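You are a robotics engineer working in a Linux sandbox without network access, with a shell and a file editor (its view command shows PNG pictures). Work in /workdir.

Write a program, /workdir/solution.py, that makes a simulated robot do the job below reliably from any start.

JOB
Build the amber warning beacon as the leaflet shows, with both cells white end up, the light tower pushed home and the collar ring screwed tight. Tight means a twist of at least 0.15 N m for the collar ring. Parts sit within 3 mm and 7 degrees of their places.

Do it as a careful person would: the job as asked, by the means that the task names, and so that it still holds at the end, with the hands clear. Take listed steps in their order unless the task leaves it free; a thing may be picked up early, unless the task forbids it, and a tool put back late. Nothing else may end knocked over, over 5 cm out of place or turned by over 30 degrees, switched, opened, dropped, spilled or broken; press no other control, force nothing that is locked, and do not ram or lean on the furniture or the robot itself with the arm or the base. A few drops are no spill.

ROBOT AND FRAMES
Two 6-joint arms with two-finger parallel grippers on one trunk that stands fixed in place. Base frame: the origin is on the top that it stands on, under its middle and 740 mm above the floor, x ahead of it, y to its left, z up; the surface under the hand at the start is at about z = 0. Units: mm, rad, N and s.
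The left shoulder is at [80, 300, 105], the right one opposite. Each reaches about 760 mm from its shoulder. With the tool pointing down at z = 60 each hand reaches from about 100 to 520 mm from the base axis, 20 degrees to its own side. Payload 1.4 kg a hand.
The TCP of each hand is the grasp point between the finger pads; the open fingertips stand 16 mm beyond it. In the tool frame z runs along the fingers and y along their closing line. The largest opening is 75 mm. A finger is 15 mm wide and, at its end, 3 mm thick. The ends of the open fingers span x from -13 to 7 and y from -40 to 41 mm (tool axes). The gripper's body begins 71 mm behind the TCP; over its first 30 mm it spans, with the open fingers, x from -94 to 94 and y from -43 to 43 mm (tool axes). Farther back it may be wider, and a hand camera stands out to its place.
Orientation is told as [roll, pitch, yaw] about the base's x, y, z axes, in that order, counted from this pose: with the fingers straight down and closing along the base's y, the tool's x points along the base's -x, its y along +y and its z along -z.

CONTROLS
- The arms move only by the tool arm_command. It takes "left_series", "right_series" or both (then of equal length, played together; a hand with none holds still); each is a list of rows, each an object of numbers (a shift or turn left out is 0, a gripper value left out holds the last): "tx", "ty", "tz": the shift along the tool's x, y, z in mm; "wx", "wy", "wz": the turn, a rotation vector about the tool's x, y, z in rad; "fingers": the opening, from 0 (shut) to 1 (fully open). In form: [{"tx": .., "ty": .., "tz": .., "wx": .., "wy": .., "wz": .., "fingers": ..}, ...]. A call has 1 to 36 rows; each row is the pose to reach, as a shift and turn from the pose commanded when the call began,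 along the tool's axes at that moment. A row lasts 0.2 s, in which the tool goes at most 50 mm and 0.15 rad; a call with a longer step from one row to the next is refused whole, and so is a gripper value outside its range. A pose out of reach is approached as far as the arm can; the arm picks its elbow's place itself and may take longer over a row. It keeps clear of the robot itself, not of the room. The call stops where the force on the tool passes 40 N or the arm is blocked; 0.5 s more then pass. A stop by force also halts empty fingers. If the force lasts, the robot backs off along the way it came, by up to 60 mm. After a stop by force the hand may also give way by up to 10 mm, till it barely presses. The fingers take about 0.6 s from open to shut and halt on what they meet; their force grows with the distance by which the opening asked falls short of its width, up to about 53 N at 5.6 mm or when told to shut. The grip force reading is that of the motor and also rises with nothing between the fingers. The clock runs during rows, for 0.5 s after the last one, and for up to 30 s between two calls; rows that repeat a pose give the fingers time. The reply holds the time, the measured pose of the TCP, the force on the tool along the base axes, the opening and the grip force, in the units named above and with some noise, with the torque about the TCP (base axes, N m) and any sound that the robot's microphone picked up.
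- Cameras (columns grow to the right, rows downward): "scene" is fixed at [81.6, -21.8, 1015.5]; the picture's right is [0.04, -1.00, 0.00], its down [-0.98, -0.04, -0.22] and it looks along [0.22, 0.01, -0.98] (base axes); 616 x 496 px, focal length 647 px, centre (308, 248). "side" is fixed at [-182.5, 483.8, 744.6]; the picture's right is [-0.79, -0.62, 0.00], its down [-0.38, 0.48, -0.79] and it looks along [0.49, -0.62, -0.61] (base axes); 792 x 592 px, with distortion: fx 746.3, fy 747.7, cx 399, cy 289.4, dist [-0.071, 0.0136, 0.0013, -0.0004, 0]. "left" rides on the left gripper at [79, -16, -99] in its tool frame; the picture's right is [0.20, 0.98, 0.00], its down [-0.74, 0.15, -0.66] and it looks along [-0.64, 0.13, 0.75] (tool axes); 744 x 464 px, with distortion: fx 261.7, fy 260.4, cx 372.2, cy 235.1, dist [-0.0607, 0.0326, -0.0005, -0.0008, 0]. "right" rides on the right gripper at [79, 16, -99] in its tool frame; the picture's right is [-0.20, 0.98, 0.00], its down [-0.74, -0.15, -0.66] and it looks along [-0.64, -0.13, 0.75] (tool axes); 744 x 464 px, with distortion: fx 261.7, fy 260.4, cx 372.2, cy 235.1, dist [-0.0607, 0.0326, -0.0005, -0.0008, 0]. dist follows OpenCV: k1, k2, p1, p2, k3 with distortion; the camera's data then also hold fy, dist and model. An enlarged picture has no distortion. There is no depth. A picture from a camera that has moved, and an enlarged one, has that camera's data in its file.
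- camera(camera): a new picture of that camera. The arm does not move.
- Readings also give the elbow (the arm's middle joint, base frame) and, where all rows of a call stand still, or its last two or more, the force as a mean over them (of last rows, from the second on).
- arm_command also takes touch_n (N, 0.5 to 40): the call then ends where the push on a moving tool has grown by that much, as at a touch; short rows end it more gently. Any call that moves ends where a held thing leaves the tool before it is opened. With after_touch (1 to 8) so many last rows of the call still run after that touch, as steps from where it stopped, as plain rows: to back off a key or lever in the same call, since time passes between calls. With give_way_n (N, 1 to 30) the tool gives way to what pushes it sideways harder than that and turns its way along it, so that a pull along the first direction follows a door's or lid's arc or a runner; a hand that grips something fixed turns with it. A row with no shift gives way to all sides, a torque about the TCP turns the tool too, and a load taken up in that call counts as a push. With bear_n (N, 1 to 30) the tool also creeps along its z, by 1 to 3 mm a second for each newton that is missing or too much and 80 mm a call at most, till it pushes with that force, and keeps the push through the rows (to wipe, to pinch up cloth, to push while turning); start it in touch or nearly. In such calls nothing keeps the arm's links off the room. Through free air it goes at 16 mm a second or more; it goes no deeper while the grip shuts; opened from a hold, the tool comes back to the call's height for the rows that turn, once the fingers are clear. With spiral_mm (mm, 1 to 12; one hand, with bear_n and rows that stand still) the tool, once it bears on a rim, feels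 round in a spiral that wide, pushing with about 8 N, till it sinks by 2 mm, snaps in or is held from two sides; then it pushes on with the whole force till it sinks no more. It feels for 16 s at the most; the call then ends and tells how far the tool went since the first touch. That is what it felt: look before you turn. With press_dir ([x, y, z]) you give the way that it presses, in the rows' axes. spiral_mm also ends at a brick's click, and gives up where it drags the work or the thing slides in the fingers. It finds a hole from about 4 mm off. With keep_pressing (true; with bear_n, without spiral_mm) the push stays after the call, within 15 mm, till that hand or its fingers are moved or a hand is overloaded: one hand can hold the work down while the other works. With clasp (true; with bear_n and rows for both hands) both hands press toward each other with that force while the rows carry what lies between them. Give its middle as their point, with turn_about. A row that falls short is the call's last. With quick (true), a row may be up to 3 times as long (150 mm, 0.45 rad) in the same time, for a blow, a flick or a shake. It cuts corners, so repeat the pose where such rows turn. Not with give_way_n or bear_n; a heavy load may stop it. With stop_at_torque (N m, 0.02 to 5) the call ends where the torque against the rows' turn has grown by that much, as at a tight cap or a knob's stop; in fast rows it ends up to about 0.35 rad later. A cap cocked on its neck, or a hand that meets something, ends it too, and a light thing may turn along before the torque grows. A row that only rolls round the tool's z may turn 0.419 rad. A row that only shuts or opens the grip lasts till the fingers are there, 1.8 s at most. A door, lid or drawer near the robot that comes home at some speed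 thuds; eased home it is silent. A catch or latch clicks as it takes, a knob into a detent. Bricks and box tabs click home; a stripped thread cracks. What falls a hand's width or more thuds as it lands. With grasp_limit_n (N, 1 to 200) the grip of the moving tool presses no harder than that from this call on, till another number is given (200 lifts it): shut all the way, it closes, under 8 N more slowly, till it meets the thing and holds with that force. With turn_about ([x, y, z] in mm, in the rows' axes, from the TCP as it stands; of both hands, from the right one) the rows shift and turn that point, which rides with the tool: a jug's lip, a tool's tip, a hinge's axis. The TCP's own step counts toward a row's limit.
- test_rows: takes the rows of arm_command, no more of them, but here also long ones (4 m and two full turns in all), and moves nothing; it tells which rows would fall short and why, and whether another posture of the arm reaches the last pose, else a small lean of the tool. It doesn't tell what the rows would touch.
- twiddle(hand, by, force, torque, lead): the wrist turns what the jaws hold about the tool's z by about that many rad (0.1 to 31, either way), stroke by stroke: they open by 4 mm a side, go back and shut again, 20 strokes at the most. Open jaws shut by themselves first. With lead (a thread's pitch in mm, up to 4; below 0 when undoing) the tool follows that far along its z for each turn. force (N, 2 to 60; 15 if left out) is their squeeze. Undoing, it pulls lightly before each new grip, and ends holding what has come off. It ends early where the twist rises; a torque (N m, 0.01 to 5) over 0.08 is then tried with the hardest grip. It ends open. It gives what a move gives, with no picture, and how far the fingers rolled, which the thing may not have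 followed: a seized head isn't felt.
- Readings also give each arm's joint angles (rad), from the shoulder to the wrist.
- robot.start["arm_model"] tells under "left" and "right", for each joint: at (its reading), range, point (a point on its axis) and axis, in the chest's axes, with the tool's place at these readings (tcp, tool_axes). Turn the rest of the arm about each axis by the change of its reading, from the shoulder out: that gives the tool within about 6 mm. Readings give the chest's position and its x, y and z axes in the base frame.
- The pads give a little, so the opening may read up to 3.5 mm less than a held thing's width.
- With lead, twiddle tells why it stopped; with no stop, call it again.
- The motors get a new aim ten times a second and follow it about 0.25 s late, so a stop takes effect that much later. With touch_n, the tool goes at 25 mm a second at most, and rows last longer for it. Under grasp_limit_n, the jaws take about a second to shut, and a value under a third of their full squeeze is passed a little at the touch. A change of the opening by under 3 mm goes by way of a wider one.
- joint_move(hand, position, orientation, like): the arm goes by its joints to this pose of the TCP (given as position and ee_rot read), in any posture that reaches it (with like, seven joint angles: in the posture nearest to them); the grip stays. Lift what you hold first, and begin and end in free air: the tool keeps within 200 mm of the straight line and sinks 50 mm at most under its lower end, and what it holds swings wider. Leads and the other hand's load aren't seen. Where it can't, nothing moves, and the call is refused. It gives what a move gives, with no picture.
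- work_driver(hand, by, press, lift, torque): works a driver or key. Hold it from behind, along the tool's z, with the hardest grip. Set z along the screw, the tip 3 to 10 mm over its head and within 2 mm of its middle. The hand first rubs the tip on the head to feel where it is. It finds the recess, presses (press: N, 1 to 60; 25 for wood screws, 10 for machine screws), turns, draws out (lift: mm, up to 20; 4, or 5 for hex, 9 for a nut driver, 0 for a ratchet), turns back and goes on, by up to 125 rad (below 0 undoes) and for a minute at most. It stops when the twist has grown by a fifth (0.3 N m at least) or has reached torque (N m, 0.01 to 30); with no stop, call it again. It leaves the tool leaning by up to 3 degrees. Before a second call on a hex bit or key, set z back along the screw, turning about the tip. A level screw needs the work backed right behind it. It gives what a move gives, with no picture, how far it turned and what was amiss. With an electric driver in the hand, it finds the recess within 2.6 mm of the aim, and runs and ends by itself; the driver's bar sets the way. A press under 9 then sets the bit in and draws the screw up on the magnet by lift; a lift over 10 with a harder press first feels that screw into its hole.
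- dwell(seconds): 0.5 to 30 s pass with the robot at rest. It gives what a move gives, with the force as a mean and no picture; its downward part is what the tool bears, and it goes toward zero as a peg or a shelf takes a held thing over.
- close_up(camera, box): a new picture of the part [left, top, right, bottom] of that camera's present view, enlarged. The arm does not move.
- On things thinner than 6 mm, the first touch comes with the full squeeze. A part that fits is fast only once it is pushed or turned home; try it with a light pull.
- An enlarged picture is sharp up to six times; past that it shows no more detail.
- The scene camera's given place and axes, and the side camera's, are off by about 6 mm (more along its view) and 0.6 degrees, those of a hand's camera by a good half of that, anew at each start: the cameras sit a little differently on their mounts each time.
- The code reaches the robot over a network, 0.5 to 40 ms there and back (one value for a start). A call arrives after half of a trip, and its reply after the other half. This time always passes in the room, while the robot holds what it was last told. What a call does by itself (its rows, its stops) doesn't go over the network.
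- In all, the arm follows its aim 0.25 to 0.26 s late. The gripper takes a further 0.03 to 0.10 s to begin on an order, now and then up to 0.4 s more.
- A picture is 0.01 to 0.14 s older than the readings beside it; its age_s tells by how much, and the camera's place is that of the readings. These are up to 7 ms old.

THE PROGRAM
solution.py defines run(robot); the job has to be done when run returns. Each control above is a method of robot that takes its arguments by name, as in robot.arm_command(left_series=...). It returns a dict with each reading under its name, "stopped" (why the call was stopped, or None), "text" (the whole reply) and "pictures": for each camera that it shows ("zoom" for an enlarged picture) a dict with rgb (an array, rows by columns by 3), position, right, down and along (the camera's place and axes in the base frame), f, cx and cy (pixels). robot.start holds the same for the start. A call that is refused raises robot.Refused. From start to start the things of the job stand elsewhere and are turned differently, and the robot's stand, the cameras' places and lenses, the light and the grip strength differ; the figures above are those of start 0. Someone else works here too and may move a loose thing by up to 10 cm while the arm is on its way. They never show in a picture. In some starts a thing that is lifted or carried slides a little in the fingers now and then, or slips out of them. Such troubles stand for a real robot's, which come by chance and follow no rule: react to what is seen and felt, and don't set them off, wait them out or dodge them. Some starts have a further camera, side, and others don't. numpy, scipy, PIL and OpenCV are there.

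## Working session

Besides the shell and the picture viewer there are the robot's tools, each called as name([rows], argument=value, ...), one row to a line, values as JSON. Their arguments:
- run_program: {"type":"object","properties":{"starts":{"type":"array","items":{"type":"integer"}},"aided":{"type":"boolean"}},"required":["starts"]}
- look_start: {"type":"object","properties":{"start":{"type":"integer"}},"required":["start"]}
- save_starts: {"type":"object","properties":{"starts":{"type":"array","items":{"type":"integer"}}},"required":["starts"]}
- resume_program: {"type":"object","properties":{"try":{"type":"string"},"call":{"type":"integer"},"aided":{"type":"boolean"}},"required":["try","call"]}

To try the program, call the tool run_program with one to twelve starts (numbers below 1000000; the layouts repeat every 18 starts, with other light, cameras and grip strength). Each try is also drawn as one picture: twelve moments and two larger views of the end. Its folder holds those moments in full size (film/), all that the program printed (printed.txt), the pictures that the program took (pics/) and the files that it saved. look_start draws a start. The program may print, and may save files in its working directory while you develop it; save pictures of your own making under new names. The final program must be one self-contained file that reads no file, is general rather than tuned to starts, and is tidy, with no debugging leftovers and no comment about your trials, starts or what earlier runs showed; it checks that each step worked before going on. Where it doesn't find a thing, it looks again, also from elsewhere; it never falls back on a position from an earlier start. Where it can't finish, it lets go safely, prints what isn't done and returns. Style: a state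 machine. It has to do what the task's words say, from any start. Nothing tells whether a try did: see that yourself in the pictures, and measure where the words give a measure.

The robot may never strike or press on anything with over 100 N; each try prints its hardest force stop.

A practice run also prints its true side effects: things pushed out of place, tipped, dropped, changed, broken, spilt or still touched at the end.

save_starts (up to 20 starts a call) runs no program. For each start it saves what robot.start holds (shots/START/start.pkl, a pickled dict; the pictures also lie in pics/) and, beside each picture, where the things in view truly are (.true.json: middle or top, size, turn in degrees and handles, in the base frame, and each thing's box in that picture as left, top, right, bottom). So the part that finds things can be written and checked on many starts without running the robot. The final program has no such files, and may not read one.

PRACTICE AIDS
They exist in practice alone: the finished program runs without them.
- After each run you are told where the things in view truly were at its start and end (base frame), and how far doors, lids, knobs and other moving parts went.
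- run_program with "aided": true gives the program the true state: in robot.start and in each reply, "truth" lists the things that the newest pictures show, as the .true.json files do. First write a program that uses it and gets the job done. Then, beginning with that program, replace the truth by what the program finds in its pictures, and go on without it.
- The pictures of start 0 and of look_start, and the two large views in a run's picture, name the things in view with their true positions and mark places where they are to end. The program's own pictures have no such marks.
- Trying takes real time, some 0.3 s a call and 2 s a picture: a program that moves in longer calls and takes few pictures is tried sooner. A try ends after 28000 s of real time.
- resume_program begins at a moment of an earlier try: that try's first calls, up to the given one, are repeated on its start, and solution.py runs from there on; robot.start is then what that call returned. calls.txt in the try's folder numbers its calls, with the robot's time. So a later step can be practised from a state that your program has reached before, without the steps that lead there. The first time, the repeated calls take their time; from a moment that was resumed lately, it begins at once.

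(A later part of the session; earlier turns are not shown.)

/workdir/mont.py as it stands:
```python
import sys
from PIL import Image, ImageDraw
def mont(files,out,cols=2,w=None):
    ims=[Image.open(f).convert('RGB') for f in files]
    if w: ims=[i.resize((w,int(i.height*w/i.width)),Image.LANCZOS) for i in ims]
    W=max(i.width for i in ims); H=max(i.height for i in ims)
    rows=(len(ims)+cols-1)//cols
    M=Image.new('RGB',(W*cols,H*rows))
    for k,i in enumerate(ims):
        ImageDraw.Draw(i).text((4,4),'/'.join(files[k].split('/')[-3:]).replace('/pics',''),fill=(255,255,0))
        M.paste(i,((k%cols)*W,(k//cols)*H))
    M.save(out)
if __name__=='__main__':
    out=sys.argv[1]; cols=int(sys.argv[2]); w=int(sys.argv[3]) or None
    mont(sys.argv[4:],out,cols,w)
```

```bash
cd /workdir && cat src/12_parts.py src/40_world.py exp/dev.py exp/common.py
```

```text
# ---------------------------------------------------------------- the parts, each in its own frame (z up, 0 at its foot)

WELL_X, WELL_FLOOR, NECK_TOP = 9.2, 38.0, 53.3
POST_Y, POST_SHOULDER, POST_TIP = 14.4, 65.5, 74.0
SEAL_HEIGHT, HOLDER_TOP = 3.5, 15.5
SOCKET_TOP, TOWER_HALF, TOWER_HEIGHT, BLADE_LENGTH = 11.6, 6.3, 23.6, 8.1
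SEAT_HEIGHTS = {"cell": WELL_FLOOR, "board": 66.0, "tower": 66.0 + SOCKET_TOP, "seal": 46.0, "lens": 50.0, "collar": 41.5}


def base_shape():
    edges = [Rim(29.75, 0, "dark", "up", "near"), Rim(29.75, 7.65, "dark", "in", "far"),
             Flank((29.75, 0), (29.75, 7.65), "dark"), Rim(27.2, 7.65, "yellow", "up", "near"),
             Flank((27.3, 15), (27.3, 32), "yellow"), Rim(24.65, 33, "yellow", "out", "near"),
             Flank((24.9, 38), (24.9, 43), "dark"), Rim(24.8, 44, "dark", "in", "far"),
             Rim(20.05, NECK_TOP, "dark", "in", "far"), Rim(20.05, NECK_TOP, "faint", "down", "near")]
    solids = [Tube(29.75, 0, 7.65), Tube(27.2, 0, 32.7), Tube(24.65, 0, 44), Tube(20.05, 0, NECK_TOP - 0.8)]
    for k in (-1, 1):
        well, post = (k * WELL_X, 0), (0, k * POST_Y)
        edges += [Rim(8.5, NECK_TOP, "faint", "in", "near", well, steep=False),
                  Rim(8.15, NECK_TOP - 0.8, "faint", "in", "far", well, steep=False),
                  Rim(8.1, NECK_TOP, "light", "in", "near", well, steep=True),
                  Flank((2.65, NECK_TOP), (2.65, POST_SHOULDER), "faint", post),
                  Flank((1.66, POST_SHOULDER), (1.66, 70.8), "dark", post),
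                  Flank((1.66, 70.8), (0.4, POST_TIP), "dark", post)]
        solids += [Tube(2.65, 0, POST_SHOULDER, at=post), Tube(1.66, 0, 71, at=post), Tube(0.9, 0, POST_TIP, at=post)]
    return Shape(edges, solids, np.pi)


def cell_shape():
    return Shape([Rim(7.5, 0, "blue", "up", "near"), Flank((7.5, 0), (7.5, 18.1), "blue"),
                  Rim(7.5, 18.1, "blue", "down", "near"), Flank((7.5, 18.1), (7.5, 25.5), "white"),
                  Rim(7.5, 25.5, "white", "in", "far"), Rim(4.2, 25.5, "dark"), Rim(2.9, 26.6, "dark", "out"),
                  Rim(7.5, 0, "blue", "in", "far")],
                 [Tube(7.5, 0, 25.5), Tube(2.9, 0, 26.6)])


def board_shape():
    socket = (-8.48, -6.0, 1.3), (8.48, 6.0, SOCKET_TOP)
    edges = [Rim(18.55, 1.3, "white", "in", "far"), Rim(18.55, -0.2, "white", "up", "near")] + box_outline(*socket, "dark")
    for y in (-POST_Y, POST_Y):
        edges += [Rim(3.25, 1.3, "yellow", at=(0, y)), Rim(2.3, 1.3, "yellow", "out", at=(0, y))]
    return Shape(edges, [Tube(18.55, -0.3, 1.4), Box(*socket)], np.pi)


def tower_shape():
    """The foot of the tower is that of its white body; the blades reach below it."""
    body = (-TOWER_HALF, -TOWER_HALF, 0), (TOWER_HALF, TOWER_HALF, TOWER_HEIGHT)
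    edges = box_outline(*body, "white")
    for quarter, z in itertools.product(range(4), (4.4, 11.8, 19.2)):
        turn = rot(UP * quarter * np.pi / 2)
        lamp = [(TOWER_HALF + 0.35, 2.57 * a, z + 2.57 * b) for a, b in ((-1, -1), (1, -1), (1, 1), (-1, 1))]
        edges += outline(lamp @ turn.T, "yellow", turn[:, 0])
    for x in (-3.35, 3.35):
        edges += [Line((x + k * 1.52, 0, 0), (x + k * 1.52, 0, 2 - BLADE_LENGTH), "yellow", (-k, 0, 0)) for k in (-1, 1)]
        edges += [Line((x - 0.4, 0, -BLADE_LENGTH), (x + 0.4, 0, -BLADE_LENGTH), "yellow", UP)]
    return Shape(edges, [Box(*body)], np.pi)


def seal_shape():
    return Shape([Rim(24.7, 0, "red", "up", "near"), Rim(24.7, SEAL_HEIGHT, "red", "in", "far"),
                  Rim(20.6, SEAL_HEIGHT, "red", "out", "near"), Rim(20.6, SEAL_HEIGHT, "light", "out", "far")],
                 [Tube(24.7, 0, SEAL_HEIGHT, 20.6)])


def lens_shape():
    return Shape([Rim(24.8, 0, "amber", "up", "near"), Flank((22.2, 14), (21.25, 52), "amber"),
                  Rim(19.8, 58.7, "amber", "in", "far")],
                 [Tube(24.8, 0, 2.5), Tube(21.2, 0, 55), Tube(19.3, 0, 58.2), Tube(12, 0, 62)])


def collar_shape():
    return Shape([Rim(29.45, 0, "dark", "up", "near"), Flank((29.25, 2), (29.25, 17.5), "dark"),
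                  Rim(28.25, 19.5, "dark", "in", "far"), Rim(23.05, 19.5, "dark", "out", "near"),
                  Rim(25.8, 0, "dark", "up", "far")],
                 [Tube(29.2, 0, 17, 26.0), Tube(28.2, 17, 19.5, 23.05)])


def holder_shape():
    """The pink slab on whose boss the seal ring comes; the boss is at its origin."""
    corners = [(x, y, HOLDER_TOP) for x, y in ((-34, -36), (110, -36), (110, 36), (-34, 36))]
    return Shape(outline(corners, "red", UP) + [Rim(18.5, 29.5, "dark", "in", "far")],
                 [Box((-36, -38, 0), (112, 38, 3)), Box((-34, -36, 0), (110, 36, HOLDER_TOP - 0.5)), Tube(19.5, 0, 29)],
                 2 * np.pi)


def on_side(radius, roll=0.0):
    return frame(UP * radius, rot([np.pi / 2, 0, 0]) @ rot(UP * roll))


SHAPES = {"base": base_shape(), "cell": cell_shape(), "board": board_shape(), "tower": tower_shape(),
          "seal": seal_shape(), "lens": lens_shape(), "collar": collar_shape(), "holder": holder_shape()}
# The ways in which each thing may rest on the table.
POSTURES = {kind: [frame()] for kind in SHAPES}
POSTURES["cell"].append(on_side(7.5))
POSTURES["seal"] = [frame(UP * z) for z in (25, 0, HOLDER_TOP)]
POSTURES["tower"] = [on_side(6.65), on_side(6.65, np.pi / 2)]


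# ---------------------------------------------------------------- the table and what stands on it

ROUGH = np.array([12.0, 12.0, 0.3, 0.004, 0.004, 1.5])
NUDGED = np.array([1.5, 1.5, 0.3, 0.004, 0.004, 0.04])
TRAVEL_HEIGHTS, AMPLE_ROOM, SCANT_ROOM = (50, 85, 110, 135, 170), 20.0, 9.0
FOOT_PLATE = Box((-48, -102, 0), (28, 102, 8))


class Obstacle:
    """Something to keep away from; `margin` allows for how roughly its place is known."""

    def __init__(self, solids, pose=np.eye(4), margin=0.0):
        self.shape, self.pose, self.margin, self.parent = Shape([], solids), pose, margin, None


class Part:
    """A thing of the job. It rests somewhere (`mark`), or it rides at `local` on a hand or on the base."""

    def __init__(self, kind):
        self.kind, self.shape, self.soft = kind, SHAPES[kind], kind == "seal"
        self.seat, self.fitted = None, False
        self.rest(frame(-1000 * UP), ROUGH)
        self.lost = True

    def rest(self, pose, spread):
        self.mark, self.parent, self.local, self.margin, self.lost = Landmark(pose, spread), None, None, spread[0], False

    def ride(self, parent, pose):
        self.mark, self.parent, self.local, self.margin = None, parent, inverse(parent.pose) @ pose, 0.0

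    @property
    def rough(self):
        """Whether it has not been seen from close by since it was found."""
        return self.margin >= ROUGH[0]

    @property
    def middle(self):
        return middle_of(self.shape, self.pose)

    @property
    def pose(self):
        return self.mark.pose if self.parent is None else self.parent.pose @ self.local

    @property
    def points(self):
        return apply(self.pose, self.shape.cloud)

    @property
    def lying(self):
        return tilt_of(self.pose) > 1


class World:
    """Knows what is where, and finds clear ways for the arms."""

    def __init__(self, arms):
        self.arms, self.obstacles = arms, []
        self.parts = [Part(kind) for kind in ("base", "cell", "cell", "board", "tower", "seal", "lens", "collar", "holder")]
        self.base, self.holder = self.parts[0], self.parts[-1]
        arms[0].idle = arms[0].lookout(0, 170)
        self.parked = {arm: arm.outline(arm.idle) for arm in arms}
        self.fixtures = [Obstacle([Tube(52, 0, 45), Tube(42, 0, 110), Tube(25, 0, 600)])]
        self.fixtures += [Obstacle([PEDESTAL, FOOT_PLATE], frame(arm.foot * [1, 1, 0])) for arm in arms]

    def part(self, kind):
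        return next(part for part in self.parts if part.kind == kind)

    def figure(self, part):
        """The shape by which a part is recognised, with all that has been fitted to it."""
        riders = [other for other in self.parts if other.parent is part and other.fitted]
        edges = [Moved(edge, rider.local) for rider in riders for edge in rider.shape.edges]
        solids = [Moved(solid, rider.local) for rider in riders for solid in rider.shape.solids]
        return Shape(part.shape.edges + edges, part.shape.solids + solids, part.shape.period * (1 + (len(riders) == 1)))

    def top(self, part):
        """The height of a part with all that rides on it."""
        return max(other.points[:, 2].max() for other in self.parts if carried_by(other, [part]))

    def hand(self, arm, q, opening, load=None):
        """The hand at these joint angles as spheres, with what it carries: a (shape, pose in the tool frame)."""
        rows = hand_spheres(round(opening), arm.side)
        if load:
            cloud = apply(load[1], load[0].cloud)
            rows = np.vstack([rows, np.c_[cloud, np.zeros(len(cloud))]])
        return np.c_[apply(arm.pose_at(q), rows[:, :3]), rows[:, 3]]

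    def room(self, arm, q, opening, load=None, skip=()):
        """The least gap between the arm at these joint angles and anything but the table and the parts in `skip`.
        One arm works at a time; the other waits in its idle posture."""
        hand, links = self.hand(arm, q, opening, load), arm.link_spheres(q)
        body = np.vstack([hand, links])
        gaps = [arm.own_gap(q, opening) - 12, arm.own_gap(q + arm.errors[:6], opening) - 6, lowest(links) - 15]
        skip = [*skip, arm]
        for thing in self.fixtures + self.obstacles + self.parts:
            if not carried_by(thing, skip):
                spheres = hand if thing in self.fixtures[1:] else body
                gaps.append(gap_to(spheres, thing.shape, thing.pose) - thing.margin)
        for other in self.arms:
            if other is not arm:
                gaps.append(sphere_gap(body[body[:, 3] > 0], self.parked[other]) - 25)
        return min(gaps)

    def raised(self, arm, q, opening, load, height):
        """The posture with the hand lifted until all of it is `height` above the table."""
        low, high = np.minimum(arm.limits[:, 0] + 0.06, q), np.maximum(arm.limits[:, 1] - 0.06, q)
        for _ in range(30):
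            if lowest(self.hand(arm, q, opening, load)) >= height:
                break
            higher = arm.solve(shifted(arm.chain(q)[0], 9 * UP))
            q = np.clip(q - [0, 0.025, 0, 0, 0, 0] if higher is None else higher, low, high)
        return q

    def ways(self, arm, goal, opening, load):
        """Lists of postures that lead to `goal`, each with the room that it should leave: over the top of the parts
        at first, then by ever wider detours."""
        start, chance = arm.joints, np.random.default_rng(0)
        if norm(arm.pose_at(goal)[:3, 3] - arm.pose[:3, 3]) < 60:
            yield [goal], AMPLE_ROOM
        heights = TRAVEL_HEIGHTS if load else TRAVEL_HEIGHTS[1:] + TRAVEL_HEIGHTS[:1]
        ends = [[self.raised(arm, q, opening, load, height) for q in (start, goal)] for height in heights]
        for room, (height, (a, b)) in itertools.product((AMPLE_ROOM, SCANT_ROOM), zip(heights, ends)):
            count = int(np.abs(b - a).max() / 0.35) + 2
            yield [self.raised(arm, q, opening, load, height) for q in np.linspace(a, b, count)] + [goal], room
        for spread in np.linspace(0.2, 1.0, 400):
            a, b = ends[chance.integers(len(ends))][0], ends[chance.integers(len(ends))][1]
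            detour = chance.normal(0, spread * np.array([0.3, 0.4, 0.5, 0.6, 0.5, 0.5]))
            vias = [np.clip(a + share * (b - a) + detour, *(arm.limits + [0.1, -0.1]).T)
                    for share in np.sort(chance.random(chance.integers(1, 3)))]
            if all(arm.solve(arm.chain(q)[0]) is not None and abs(q[4]) < 1.2 for q in vias):
                yield [a] + [self.raised(arm, q, opening, load, TRAVEL_HEIGHTS[1]) for q in vias] + [b, goal], SCANT_ROOM

    def route(self, arm, goal, opening):
        """Postures that lead to `goal` with room to spare."""
        start, load = arm.joints, arm.held and (arm.held.shape, arm.held.local)
        opening = max(opening, arm.opening)
        needed = [self.room(arm, q, opening, load) - 2 for q in (start, goal)]
        floor = min(AMPLE_ROOM, *(lowest(self.hand(arm, q, opening, load)) - 2 for q in (start, goal)))

        def clear(q, room):
            gap = min(room, *(least + 2 * room * np.abs(q - end).max() for least, end in zip(needed, (start, goal))))
            return lowest(self.hand(arm, q, opening, load)) > floor and self.room(arm, q, opening, load) > gap

        for waypoints, room in self.ways(arm, goal, opening, load):
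            legs = zip([start] + waypoints, waypoints)
            steps = np.vstack([np.linspace(a, b, int(np.abs(b - a).max() / 0.04) + 2)[1:] for a, b in legs])
            if all(clear(q, room) for offset in (4, 0, 2, 6, 1, 3, 5, 7) for q in steps[offset::8]):
                return waypoints
        raise Setback(f"no clear way for the {arm.side} arm")

    def travel(self, arm, goal, fingers=None):
        """Takes an arm to a pose, or to joint angles."""
        q = goal if goal.ndim == 1 else arm.joints_for(goal)
        if q is None:
            raise Setback(f"a pose is out of the {arm.side} arm's reach")
        for other in self.arms:
            if other is not arm and np.abs(other.joints - other.idle).max() > 0.1:
                self.travel(other, other.idle)
        waypoints = self.route(arm, q, fingers or 0)
        kept = [b for a, b in zip([arm.joints] + waypoints, waypoints) if np.abs(b - a).max() > 1e-6]
        arm.sweep(kept or [q], fingers)


def middle_of(shape, pose):
    """The point on the table under the middle of a thing."""
    return apply(pose, UP * (shape.cloud[:, 2].min() + shape.cloud[:, 2].max()) / 2) * [1, 1, 0]


def carried_by(thing, others):
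    """Whether a thing is one of the others, or rides on one of them."""
    return thing in others or (getattr(thing, "parent", None) is not None and carried_by(thing.parent, others))


def gap_to(spheres, shape, pose):
    return float((shape.distance(apply(inverse(pose), spheres[:, :3])) - spheres[:, 3]).min())


def sphere_gap(some, others):
    return float((np.linalg.norm(some[:, None, :3] - others[:, :3], axis=-1) - some[:, None, 3] - others[:, 3]).min())


def lowest(spheres):
    return float((spheres[:, 2] - spheres[:, 3]).min())


# ---- practice hooks
import os, pickle, time, sys, traceback
from PIL import Image
np.set_printoptions(precision=2, suppress=True, linewidth=220)
LOG = open('log.txt', 'w'); DEV = dict(n=0, calls=0, t=0.0, views=[], link=None, rec=[])
os.makedirs('my', exist_ok=True)
def log(*a): print('[%d %.0fs]' % (DEV['calls'], DEV['t']), *a, file=LOG, flush=True)
def tw(t): return '%s %s' % (np.asarray(t[:3]).round(2), (np.asarray(t[3:]) / DEG).round(1))
def ps(p): return '%s yaw %.1f tilt %.1f' % (p[:3, 3].round(1), yaw_of(p) / DEG, tilt_of(p) / DEG)
class Counting:
    def __init__(s, robot): s.robot = robot; s.start = robot.start; s.Refused = robot.Refused
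    def __getattr__(s, name):
        f = getattr(s.robot, name)
        def call(**k):
            r = f(**k); DEV['calls'] += 1; DEV['t'] = r.get('time_s', DEV['t'])
            if 'truth' in r: DEV['truth'] = r['truth']
            if name not in ('camera', 'close_up'):
                side = k.get('hand') or ('left' if 'left_series' in k else 'right')
                extra = {a: b for a, b in k.items() if not a.endswith('series')}
                txt = [l for l in r['text'].split('\n') if l and not l.startswith(('left_', 'right_', 'chest', 'time_s', 'truth')) and 'joints allow' not in l]
                log('  ', name[:3], side[0], len(k.get(side + '_series', [])), extra or '', 'F', r[side + '_force'], 'T', r[side + '_torque'], 'w', r[side + '_width'], r[side + '_gripper_force'], r['stopped'] or '', ' | '.join(txt)[:400])
            return r
        return call
def overlay(view, items, text):
    im = (255 * (view.rgb / 255) ** 0.7).astype(np.uint8).copy()
    for shape, pose, screens in items:
        view.screens = screens; t = Trace(view, shape, pose)
        if not len(t.chosen): continue
        sc = view.scale(pose[:3, 3]); g, s = find_edges(view, t, max(.3 * sc, 2))
        for p, gg, ss in zip(t.pixels, g, s):
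            ok = abs(gg) < max(.22 * sc, 1.2) and ss > .12
            cv2.circle(im, tuple(int(round(v * 16)) for v in p), 18, (0, 255, 0) if ok else (255, 0, 255), -1, cv2.LINE_AA, 4)
    cv2.putText(im, text, (4, im.shape[0] - 8), 0, .5, (255, 255, 0), 1, cv2.LINE_AA)
    return im
_find = find
def find(view, shape, pose, doubt):
    r = _find(view, shape, pose, doubt); kind = next((k for k, v in SHAPES.items() if v.edges[0] is shape.edges[0]), '?')
    DEV['views'].append((view, shape, r, list(view.screens), kind, pose, doubt))
    return r
_look = Hands.look
def look(self, arm, *parts, **k):
    DEV['views'] = []; q = arm.joints; tool = arm.pose; out = _look(self, arm, *parts, **k); V = DEV['views']
    name = '%03d_%s' % (DEV['calls'], '_'.join(p.kind for p in parts)); view = V[0][0]
    Image.fromarray(overlay(view, [(v[1], v[2].pose, v[3]) for v in V], name + ' ' + ' '.join('%.2f' % v[2].quality for v in V))).save('my/%s.jpg' % name, quality=85)
    DEV['rec'].append(dict(name=name, side=arm.side, q=q, tool=tool, opening=arm.opening, camera=view.pose, focal=view.focal, centre=view.centre, held=arm.held and arm.held.kind,
                           fits=[dict(kind=v[4], pose=v[2].pose, quality=v[2].quality, expected=v[5], doubt=v[6]) for v in V], world=[(p.kind, p.pose, p.fitted) for p in self.world.parts]))
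    for v in V: log('look', v[4], 'q %.2f n %d' % (v[2].quality, v[2].count), 'moved', tw(twist_to(v[5], v[2].pose)), 'sd', np.sqrt(np.diag(v[6]))[:3].round(1), '->', ps(v[2].pose))
    return out
Hands.look = look
def wrap(cls, name, show=None):
    f = getattr(cls, name)
    def g(self, *a, **k):
        log(name.upper(), *[getattr(x, 'kind', None) or getattr(x, 'side', None) or (x if isinstance(x, (int, float, str)) else '') for x in a])
        t0 = time.process_time(); r = f(self, *a, **k)
        if show: log(name, '=>', show(self, r), 'cpu %.1f' % (time.process_time() - t0))
        return r
    setattr(cls, name, g)
def dump(obj, tag):
    class P(pickle.Pickler):
        def persistent_id(s, o):
            if o is obj.hands.link: return ('link',)
            if isinstance(o, type) and o.__name__ in globals() and globals()[o.__name__] is o: return ('cls', o.__name__)
            if isinstance(o, Shape):
                for k, v in SHAPES.items():
                    if v is o: return ('shape', k)
    obj.saved_reply = {k: v for k, v in obj.hands.link.reply.items() if k != 'pictures'}
    keep = obj.survey.views, obj.survey.finds, obj.setback; obj.survey.views, obj.survey.finds, obj.setback = [], [], None
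    with open('state_%d.pkl' % DEV['calls'], 'wb') as f: P(f).dump(obj)
    obj.survey.views, obj.survey.finds, obj.setback = keep
    log('STATE', DEV['calls'], tag)
def undump(path, link):
    class U(pickle.Unpickler):
        def persistent_load(s, i): return link if i[0] == 'link' else globals()[i[1]] if i[0] == 'cls' else SHAPES[i[1]]
    DEV['calls'] = int(path.split('_')[-1][:-4])
    return U(open(path, 'rb')).load()
def shot(link, tag, P=None, half=40, cams=('side', 'scene')):
    for cam in cams:
        pic = link.camera(cam)
        if P is not None:
            v = View(pic); u = v.project(np.array(P, float)); h = max(half * v.scale(np.array(P, float)), v.size[1] / 12); w = h * v.size[0] / v.size[1]
            pic = link.close_up(cam, [u[0] - w, u[1] - h, u[0] + w, u[1] + h])
        Image.fromarray(pic['rgb']).save('my/%03d_%s_%s.png' % (DEV['calls'], tag, cam))
for n in ('pick', 'insert', 'align', 'put_down', 'inspect', 'calibrate', 'centre_seal', 'straddle'): wrap(Hands, n)
wrap(Hands, 'press_home', lambda s, r: r)
wrap(Arm, 'find_fingers', lambda s, r: (len(s.mount_fixes), s.mount_fixes and tw(s.mount_fixes[-1])))
wrap(Hands, 'enter'); wrap(Hands, 'press_on')
def showplan(p): return p and (p.arm.side, p.grasp.family, p.release, p.spot is not None and ps(p.spot))
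wrap(Planner, 'direct', lambda s, r: (round(r[0], 2), showplan(r[1]))); wrap(Planner, 'staged', lambda s, r: showplan(r)); wrap(Planner, 'site', lambda s, r: showplan(r))
wrap(Screwing, 'height', lambda s, r: '%.1f turned %.0f' % (r, s.turned / DEG)); wrap(Screwing, 'tighten', lambda s, r: r)
_turn = Screwing.turn
def turn(self, yaws, press):
    r = _turn(self, yaws, press); log('turn %.0f press %.0f lag %.3f twist %.3f z %.1f' % (yaws[-1] / DEG, press, r, self.twist(r), self.arm.pose[2, 3])); return r
Screwing.turn = turn
_scan = Survey.scan
def scan(self, camera, wide, marked, thorough):
    t0 = time.process_time(); before = self.lost(); _scan(self, camera, wide, marked, thorough)
    if before: log('scan', camera, 'cpu %.0f' % (time.process_time() - t0), 'found', [(p.kind, *p.middle[:2].round().astype(int).tolist(), max([round(float(f[0]), 2) for f in self.finds if f[1] == p.kind and norm(middle_of(p.shape, f[2]) - p.middle) < 5], default=0)) for p in before if not p.lost], 'lost', [p.kind for p in self.world.parts if p.lost])
Survey.scan = scan
def state(name):
    f = getattr(Job, name)
    def g(self):
        if name in ('site', 'fetch', 'fit', 'screw', 'tighten', 'search', 'check'): dump(self, name)
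        log('==', name.upper(), self.due and self.due.kind)
        try: return f(self)
        except Setback as e: log('!! SETBACK', name, e, '|', ' < '.join('%s:%d' % (fr.name, fr.lineno) for fr in traceback.extract_tb(e.__traceback__)[::-1][:4])); raise
    g.__name__ = name; setattr(Job, name, g)
for n in ('search', 'measure', 'site', 'fetch', 'set_aside', 'fit', 'check', 'screw', 'tighten', 'recover', 'finish', 'press'): state(n)
_target = Hands.target
def target(self, arm, part):
    t = _target(self, arm, part); e = twist_to(t, part.pose); ax = unit((part.pose[:3, 3] - arm.camera[:3, 3]) * [1, 1, 0])
    log('  off %s away %.2f side %.2f h %.2f' % (part.kind, e[:3] @ ax, e[:3] @ np.cross(UP, ax), e[2]), (e[3:] / DEG).round(1)); return t
Hands.target = target
RESUME = None
def run(robot):
    try:
        if RESUME:
            job = undump(RESUME, Link(Counting(robot))); job.begin = job.decide
            job.hands.link.reply = {**job.saved_reply, **job.hands.link.reply}
        else: job = Job(Counting(robot))
        job.run()
    except Exception: log(traceback.format_exc()); print(traceback.format_exc()[-600:])
    pickle.dump(DEV['rec'], open('rec.pkl', 'wb')); log('END cpu %.0f' % time.process_time())
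import sys,os,glob,pickle,json,time
from PIL import Image
for f in sorted(glob.glob('/workdir/src/[0-8]*.py')): exec(compile(open(f).read(),f,'exec'))
np.set_printoptions(precision=2,suppress=True,linewidth=200)
def load(run):
    R=pickle.load(open(f'{run}/rec.pkl','rb'))
    for r in R: r['pic']=dict(r['cam'],rgb=np.array(Image.open(f"{run}/{r['file']}").convert('RGB')))
    return R
def draw(view,items,gamma=0.7,text=None):
    im=(255*(view.rgb/255)**gamma).astype(np.uint8).copy()
    for shape,pose in items:
        t=Trace(view,shape,pose)
        if not len(t.chosen): continue
        sc=view.scale(pose[:3,3]); g,s=find_edges(view,t,max(.3*sc,2))
        for p,gg,ss in zip(t.pixels,g,s):
            ok=abs(gg)<max(.22*sc,1.2) and ss>.12
            cv2.circle(im,tuple(int(round(v*16)) for v in p),18,(0,255,0) if ok else (255,0,255),-1,cv2.LINE_AA,4)
    if text: cv2.putText(im,text,(4,im.shape[0]-8),0,.5,(255,255,0),1,cv2.LINE_AA)
    return im
def sheet(ims,out,cols=2,w=None):
    if w: ims=[cv2.resize(i,(w,int(i.shape[0]*w/i.shape[1])),interpolation=cv2.INTER_AREA) for i in ims]
    H=max(i.shape[0] for i in ims);W=max(i.shape[1] for i in ims); M=np.zeros((H*((len(ims)+cols-1)//cols),W*cols,3),np.uint8)
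    for k,i in enumerate(ims): M[k//cols*H:k//cols*H+i.shape[0],k%cols*W:k%cols*W+i.shape[1]]=i
    Image.fromarray(M).save(out)
class FakeLink:
    def __init__(s,start=0): s.reply=pickle.load(open(f'/workdir/shots/{start}/start.pkl','rb'))
def state(path):
    link=FakeLink()
    class U(pickle.Unpickler):
        def persistent_load(s,i): return link if i[0]=='link' else globals()[i[1]] if i[0]=='cls' else SHAPES[i[1]]
    H=U(open(path,'rb')).load(); link.reply={**link.reply,**getattr(H,'saved_reply',{})}; return H
def ps(p): return '%s yaw %.1f tilt %.1f'%(p[:3,3].round(1),yaw_of(p)/DEG,tilt_of(p)/DEG)
def get(H,kind): return next(p for p in H.world.parts if p.kind==kind)
```

```bash
cd /workdir && ls runs | tail -30; for s in 129 130 131; do echo "=== $s"; grep -n "INSERT right tower" runs/035_start$s/log.txt | head -3; done; n=$(grep -n "INSERT right tower" runs/035_start129/log.txt | head -1 | cut -d: -f1); sed -n "$((n-25)),$((n+60))p" runs/035_start129/log.txt | cut -c1-230
```

```text
028_start14
028_start15
028_start16
028_start17
028_start9
029_start0
030_start0
031_start1
031_start10
031_start11
031_start17
031_start4
031_start8
032_start10
032_start17
032_start19
032_start8
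033_start109
033_start110
033_start111
033_start112
033_start113
033_start114
033_start115
033_start116
034_start0
035_start128
035_start129
035_start130
035_start131
=== 129
374:[204 268s] INSERT right tower 3
434:[235 320s] INSERT right tower 3
617:[329 439s] INSERT right tower 3
=== 130
268:[204 262s] INSERT right tower 3
417:[273 354s] INSERT right tower 3
683:[370 491s] INSERT right tower 3
=== 131
325:[216 278s] INSERT right tower 3
426:[251 324s] INSERT right tower 3
[187 248s]    arm r 3  F [-0.7, 0.3, 0.6] T [-0.03, -0.02, 0.0] w 12.1 29.8  
[188 249s]    arm r 2  F [-0.6, -0.2, 2.0] T [-0.03, 0.01, -0.02] w 24.2 0.0  
[189 250s]    arm r 1 {'grasp_limit_n': 200} F [0.0, 0.3, 1.9] T [0.0, 0.0, -0.01] w 24.2 0.0  
[190 251s]    arm r 3  F [-0.8, -1.4, -1.6] T [0.04, -0.01, 0.03] w 24.2 0.0  
[191 251s] look tower q 1.00 n 79 moved [-0.15  1.47 -0.5 ] [-0.  -0.1 -0.1] sd [3.6 3.6 1.5] -> [264.8 -73.5   6.2] yaw -99.3 tilt 90.1
[191 251s] STATE 191 fetch
[191 251s] == FETCH tower
[191 251s] DIRECT tower
[191 251s] direct => (np.float64(2.47), ('right', (1, 30), 3, False)) cpu 0.1
[191 251s] PICK right tower 
[192 259s]    arm r 34  F [0.1, -0.9, 0.6] T [-0.03, -0.01, 0.0] w 29.1 0.0  
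[193 259s] look tower q 0.81 n 73 moved [1.58 0.23 1.65] [ 0.1 -0.2  0.2] sd [1.9 1.8 1.6] -> [266.1 -73.5   8.3] yaw -99.2 tilt 90.2
[194 260s]    arm r 1  F [0.1, -0.7, 0.6] T [0.02, 0.02, -0.01] w 29.1 0.0  
[195 261s]    arm r 2  F [-0.9, -0.1, 1.1] T [-0.01, 0.02, 0.01] w 29.1 0.1  
[196 261s] look tower q 0.80 n 65 moved [ 0.66 -0.84  0.94] [-0.1 -0.2  0.1] sd [1.5 1.6 1.6] -> [265.7 -74.5   7.6] yaw -99.1 tilt 90.2
[197 263s]    arm r 2  F [-0.6, -1.1, -0.1] T [0.02, 0.01, 0.01] w 29.1 0.3  
[198 263s]    arm r 1  F [0.5, -1.2, -0.4] T [0.0, -0.01, 0.01] w 29.1 0.0  
[199 264s]    arm r 1  F [-0.1, -0.3, 0.3] T [0.01, -0.01, -0.01] w 29.1 0.1  
[200 264s] look tower q 0.80 n 65 moved [ 0.23 -0.5   0.6 ] [-0.  -0.1  0.1] sd [1.5 1.5 1.5] -> [265.3 -74.2   7.2] yaw -99.0 tilt 90.1
[201 266s]    arm r 2  F [0.0, -0.1, -0.3] T [0.02, 0.0, 0.0] w 17.1 0.0  
[202 267s]    arm r 1 {'grasp_limit_n': 30} F [-0.2, 0.5, -0.5] T [0.01, 0.03, -0.04] w 12.4 25.9  
[203 268s]    arm r 4  F [-0.2, 0.3, -0.4] T [0.0, 0.0, -0.01] w 12.4 25.8  
[204 268s] look tower q 0.73 n 49 moved [ 0.3  -0.07  0.38] [ 0.1 -0.4  0.2] sd [2.5 0.7 2.5] -> [265.  -73.6  30. ] yaw -98.4 tilt 90.5
[204 268s] STATE 204 fit
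[204 268s] == FIT tower
[204 268s] INSERT right tower 3
[205 276s]    arm r 34  F [0.4, -0.2, 0.0] T [-0.01, 0.0, -0.01] w 12.1 26.1  
[205 276s] ALIGN right tower 20 1.5
[206 276s] look base q 0.76 n 151 moved [ 1.6  -0.65  0.75] [ 0.1 -0.1 -0.3] sd [1.8 1.7 1.6] -> [ 320.2 -151.2    0.8] yaw 93.4 tilt 0.1
[206 276s] look board q 0.48 n 54 moved [-0.55  0.31 -0.54] [-0.  -1.2 -0.2] sd [1. 1. 2.] -> [ 319.6 -150.9   66.2] yaw -86.9 tilt 1.2
[206 276s] look board q 0.52 n 63 moved [-0.57 -0.06  0.2 ] [-0.3 -0.2 -2.9] sd [4. 4. 4.] -> [ 319.6 -151.1   66.8] yaw -89.8 tilt 1.5
[206 276s] look tower q 0.80 n 60 moved [-1.55  0.23 -0.16] [-0.1 -1.4  0.2] sd [2.5 0.6 2.5] -> [ 317.4 -149.8   98.6] yaw 93.9 tilt 1.4
[206 276s]   off tower away -1.00 side 1.03 h 20.73 [-0.2 -0.   0.6]
[207 279s]    arm r 2  F [-0.1, -0.3, -0.5] T [0.02, 0.0, 0.04] w 12.1 26.1  
[207 279s] ENTER right tower
[207 279s] ALIGN right tower 11 0.45 
[208 279s] look base q 0.75 n 163 moved [0.66 0.01 0.22] [ 0.1  0.1 -0.5] sd [1.6 1.6 1.5] -> [ 319.5 -150.7    0.3] yaw 93.2 tilt 0.1
[208 279s] look board q 0.42 n 45 moved [-0.07  0.21 -0.13] [ 0.  -1.3 -0. ] sd [1. 1. 2.] -> [ 319.6 -150.5   66.2] yaw -86.8 tilt 1.2
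[208 279s] look board q 0.44 n 43 moved [ 2.07  0.22 -0.23] [ 0.1 -0.7  7. ] sd [4. 4. 4.] -> [ 321.7 -150.3   65.9] yaw -79.8 tilt 1.9
[208 279s] look tower q 0.81 n 51 moved [ 5.93 -0.43 -0.53] [ 0.4  7.8 -0.2] sd [2.5 0.6 2.5] -> [ 326.  -151.6   90.6] yaw 92.8 tilt 7.8
[209 279s] look base q 0.75 n 166 moved [0.34 0.14 0.24] [  0.2   0.2 -23.7] sd [5.2 5.2 1.8] -> [ 319.3 -150.6    0.3] yaw 69.9 tilt 0.2
[209 279s] look board q 0.43 n 45 moved [ 1.13 -0.59 -0.5 ] [-0.8 -0.8 11. ] sd [5.1 5.1 2.2] -> [ 320.6 -151.4   65.8] yaw -99.1 tilt 0.9
[209 279s] look board q 0.51 n 28 moved [-5.    1.12 -0.59] [ 8.8 16.5 -1.7] sd [4. 4. 4.] -> [ 315.6 -150.3   65.2] yaw -100.8 tilt 17.8
[209 279s] look tower q 0.85 n 56 moved [-0.18 -0.05  0.09] [ 0.1 -0.1  0.2] sd [5.6 5.  2.7] -> [ 319.8 -151.2   91. ] yaw 93.2 tilt 0.1
[209 279s] !! SETBACK fit the board is not where it was expected | must_see:1742 < target:1863 < target:2417 < align:1872
[209 279s] == RECOVER tower
[210 285s]    arm r 2  F [0.7, -0.4, -0.5] T [0.02, -0.03, 0.03] w 12.1 25.8  
[210 285s] == SET_ASIDE board
[210 285s] PUT_DOWN right 
[211 291s]    arm r 25  F [0.5, 0.7, 0.8] T [-0.02, 0.06, 0.01] w 12.1 25.9  
[212 291s] look tower q 0.88 n 58 moved [0.01 0.25 0.05] [ 0.8 -0.2  0.2] sd [0.6 2.5 2.5] -> [ 370.8 -173.1   32.4] yaw 1.0 tilt 90.2
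[213 292s]    arm r 2  F [-0.1, -0.5, 0.0] T [-0.01, 0.0, 0.05] w 12.1 26.2  
[214 294s]    arm r 3  F [-1.4, 0.0, 0.7] T [-0.02, 0.01, 0.04] w 12.1 25.5  
[215 295s]    arm r 2  F [0.4, 1.1, 0.7] T [0.0, 0.0, 0.0] w 24.2 0.1  
[216 296s]    arm r 1 {'grasp_limit_n': 200} F [-0.6, -0.3, -0.2] T [-0.01, 0.01, 0.0] w 24.2 0.0  
[217 296s]    arm r 2  F [0.7, -0.3, -0.9] T [-0.02, 0.0, 0.03] w 24.2 0.0  
[218 296s] look tower q 0.84 n 68 moved [0.27 0.27 0.92] [ 0.1  0.1 -0.3] sd [3.5 3.6 1.6] -> [ 370.3 -172.     7.6] yaw -0.4 tilt 90.1
[218 296s] STATE 218 check
[218 296s] == CHECK board
[218 296s] INSPECT base board
[219 303s]    arm r 25  F [-0.9, 0.0, -1.5] T [0.01, 0.01, -0.03] w 75.0 0.1  
[220 303s] look base q 0.77 n 180 moved [-0.22  0.09  0.63] [-0.  -0.   0.5] sd [1.6 1.5 1.5] -> [ 318.7 -150.7    0.7] yaw 93.7 tilt 0.1
[220 303s] look board q 0.98 n 172 moved [ 0.41  0.22 -0.62] [-0.   0.  -0.2] sd [1. 1. 2.] -> [ 319.2 -150.4   66.1] yaw -86.5 tilt 0.1
[220 303s] STATE 220 fetch
[220 303s] == FETCH tower
[220 303s] DIRECT tower
[220 303s] direct => (np.float64(2.15), ('right', (1, 35), 3, False)) cpu 0.1
[220 303s] PICK right tower 
[221 310s]    arm r 25  F [-0.1, -0.3, 0.6] T [0.03, -0.01, 0.0] w 29.4 0.1  
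[222 310s] look tower q 0.82 n 74 moved [0.51 0.1  0.86] [-0.1  0.1  0.1] sd [1.6 1.6 1.6] -> [ 370.7 -172.1    7.5] yaw -0.3 tilt 89.9
[223 311s]    arm r 2  F [-0.9, -0.4, 0.0] T [0.04, 0.01, 0.03] w 29.4 0.0  
[224 311s] look tower q 0.88 n 79 moved [-0.43  1.18 -0.07] [-0.  -0.1  0.4] sd [1.5 1.5 1.5] -> [ 370.  -171.     6.6] yaw 0.2 tilt 90.0
[225 313s]    arm r 3  F [0.1, 0.6, -0.4] T [0.01, 0.04, 0.01] w 29.4 0.1  
[226 314s]    arm r 1  F [-0.3, -0.1, 1.0] T [0.0, 0.01, 0.03] w 29.4 0.0  
[227 314s]    arm r 1  F [-0.2, 0.8, 0.1] T [-0.01, 0.0, 0.0] w 29.4 0.1  
[228 315s]    arm r 1  F [-0.7, -0.5, 0.4] T [0.0, 0.02, -0.01] w 29.4 0.0  
[229 316s]    arm r 1  F [-1.9, 0.0, 0.5] T [0.0, 0.02, 0.02] w 29.4 0.1  
[230 316s]    arm r 1  F [-0.5, 0.4, -0.2] T [-0.02, -0.01, -0.02] w 29.4 0.1  
[231 316s] look tower q 0.86 n 77 moved [-0.51  0.77  0.28] [-0.1 -0.1  0.2] sd [1.5 1.5 1.5] -> [ 369.8 -171.1    7. ] yaw 0.2 tilt 89.9
[232 318s]    arm r 2  F [-0.4, 0.8, -0.2] T [-0.04, 0.04, 0.0] w 17.4 0.0  
[233 319s]    arm r 1 {'grasp_limit_n': 30} F [-2.2, 0.8, 0.3] T [-0.03, -0.04, 0.0] w 12.1 27.9  
[234 320s]    arm r 4  F [-0.2, 0.4, -0.8] T [0.02, 0.0, 0.01] w 12.1 27.5  
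[235 320s] look tower q 0.82 n 63 moved [0.11 0.34 0.62] [ 4.5 -0.2 -0.4] sd [0.6 2.5 2.5] -> [ 370.1 -171.1   29. ] yaw -0.3 tilt 94.5
[235 320s] STATE 235 fit
[235 320s] == FIT tower
[235 320s] INSERT right tower 3
```

```bash
cd /workdir && ls runs/035_start129/my | sed -n 1,200p | tr '\n' ' '; python mont.py pics/m1.png 2 740 runs/035_start129/my/206_* runs/035_start129/my/208_* runs/035_start129/my/209_* runs/035_start129/my/237_*
```

```text
015_base.jpg 018_base.jpg 021_base.jpg 023_base.jpg 025_collar.jpg 027_tower.jpg 029_board.jpg 031_cell.jpg 033_lens.jpg 035_holder.jpg 037_seal.jpg 039_cell.jpg 041_cell.jpg 045_cell.jpg 049_cell.jpg 053_cell.jpg 055_base_cell.jpg 057_base_cell.jpg 059_base_cell.jpg 061_base_cell.jpg 063_base_cell.jpg 065_base_cell.jpg 067_base_cell.jpg 069_base_cell.jpg 071_base_cell.jpg 073_base_cell.jpg 075_base_cell.jpg 077_base_cell.jpg 079_base_cell.jpg 081_base_cell.jpg 083_base_cell.jpg 085_base_cell.jpg 087_base_cell.jpg 089_base_cell.jpg 091_base_cell.jpg 093_base_cell.jpg 095_base_cell.jpg 097_base_cell.jpg 099_base_cell.jpg 101_base_cell.jpg 103_base_cell.jpg 105_base_cell.jpg 111_base_cell.jpg 113_cell.jpg 116_cell.jpg 118_cell.jpg 122_cell.jpg 124_base_cell.jpg 126_base_cell.jpg 128_base_cell.jpg 130_base_cell.jpg 132_base_cell.jpg 138_base_cell.jpg 140_board.jpg 143_board.jpg 146_board.jpg 150_board.jpg 152_base_board.jpg 154_base_board.jpg 156_base_board.jpg 158_base_board.jpg 160_base_board.jpg 162_base_board.jpg 164_base_board.jpg 166_base_board.jpg 172_base_board.jpg 174_tower.jpg 177_tower.jpg 179_tower.jpg 183_tower.jpg 185_tower.jpg 191_tower.jpg 193_tower.jpg 196_tower.jpg 200_tower.jpg 204_tower.jpg 206_base_board_tower.jpg 208_base_board_tower.jpg 209_base_board_tower.jpg 212_tower.jpg 218_tower.jpg 220_base_board.jpg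 222_tower.jpg 224_tower.jpg 231_tower.jpg 235_tower.jpg 237_base_board_tower.jpg 239_base_board_tower.jpg 241_base_board_tower.jpg 243_base_board_tower.jpg 245_base_board_tower.jpg 247_base_board_tower.jpg 249_base_board_tower.jpg 251_base_board_tower.jpg 253_base_board_tower.jpg 255_base_board_tower.jpg 256_base_board_tower.jpg 259_tower.jpg 265_tower.jpg 267_base_board.jpg 269_base_board.jpg 271_base_board.jpg 282_board.jpg 284_board.jpg 288_board.jpg 295_board.jpg 299_board.jpg 301_base_board.jpg 303_base_board.jpg 305_base_board.jpg 307_base_board.jpg 313_base_board.jpg 315_tower.jpg 318_tower.jpg 325_tower.jpg 329_tower.jpg 331_base_board_tower.jpg 333_base_board_tower.jpg 335_base_board_tower.jpg 337_base_board_tower.jpg 339_base_board_tower.jpg 341_base_board_tower.jpg 343_base_board_tower.jpg 345_base_board_tower.jpg 347_base_board_tower.jpg 349_base_board_tower.jpg 351_base_board_tower.jpg 353_base_board_tower.jpg 355_base_board_tower.jpg 357_base_board_tower.jpg 359_base_board_tower.jpg 374_base_tower.jpg 375_base_tower.jpg 387_tower.jpg 391_tower.jpg 394_tower.jpg 397_tower.jpg 399_tower.jpg 403_tower.jpg 406_tower.jpg 410_tower.jpg 412_base_board_tower.jpg 414_base_board_tower.jpg 416_base_board_tower.jpg 418_base_board_tower.jpg 420_base_board_tower.jpg 422_base_board_tower.jpg 424_base_board_tower.jpg 426_base_board_tower.jpg 428_base_board_tower.jpg 430_base_board_tower.jpg 432_base_board_tower.jpg 434_base_board_tower.jpg 436_base_board_tower.jpg 438_base_board_tower.jpg 440_base_board_tower.jpg 442_base_board_tower.jpg 444_base_board_tower.jpg 446_base_board_tower.jpg 448_base_board_tower.jpg 450_base_board_tower.jpg 452_base_board_tower.jpg 454_base_board_tower.jpg 456_base_board_tower.jpg 458_base_board_tower.jpg 460_base_board_tower.jpg 462_base_board_tower.jpg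 464_base_board_tower.jpg 466_base_board_tower.jpg 468_base_board_tower.jpg 470_base_board_tower.jpg 473_base_board_tower.jpg 476_tower.jpg 482_tower.jpg 484_tower.jpg 487_tower.jpg 488_tower.jpg 492_tower.jpg 494_tower.jpg 496_tower.jpg 545_tower.jpg 547_tower.jpg 549_tower.jpg 599_tower.jpg 601_tower.jpg 603_tower.jpg 655_tower.jpg 657_tower.jpg 659_tower.jpg 710_tower.jpg 760_tower.jpg 
```

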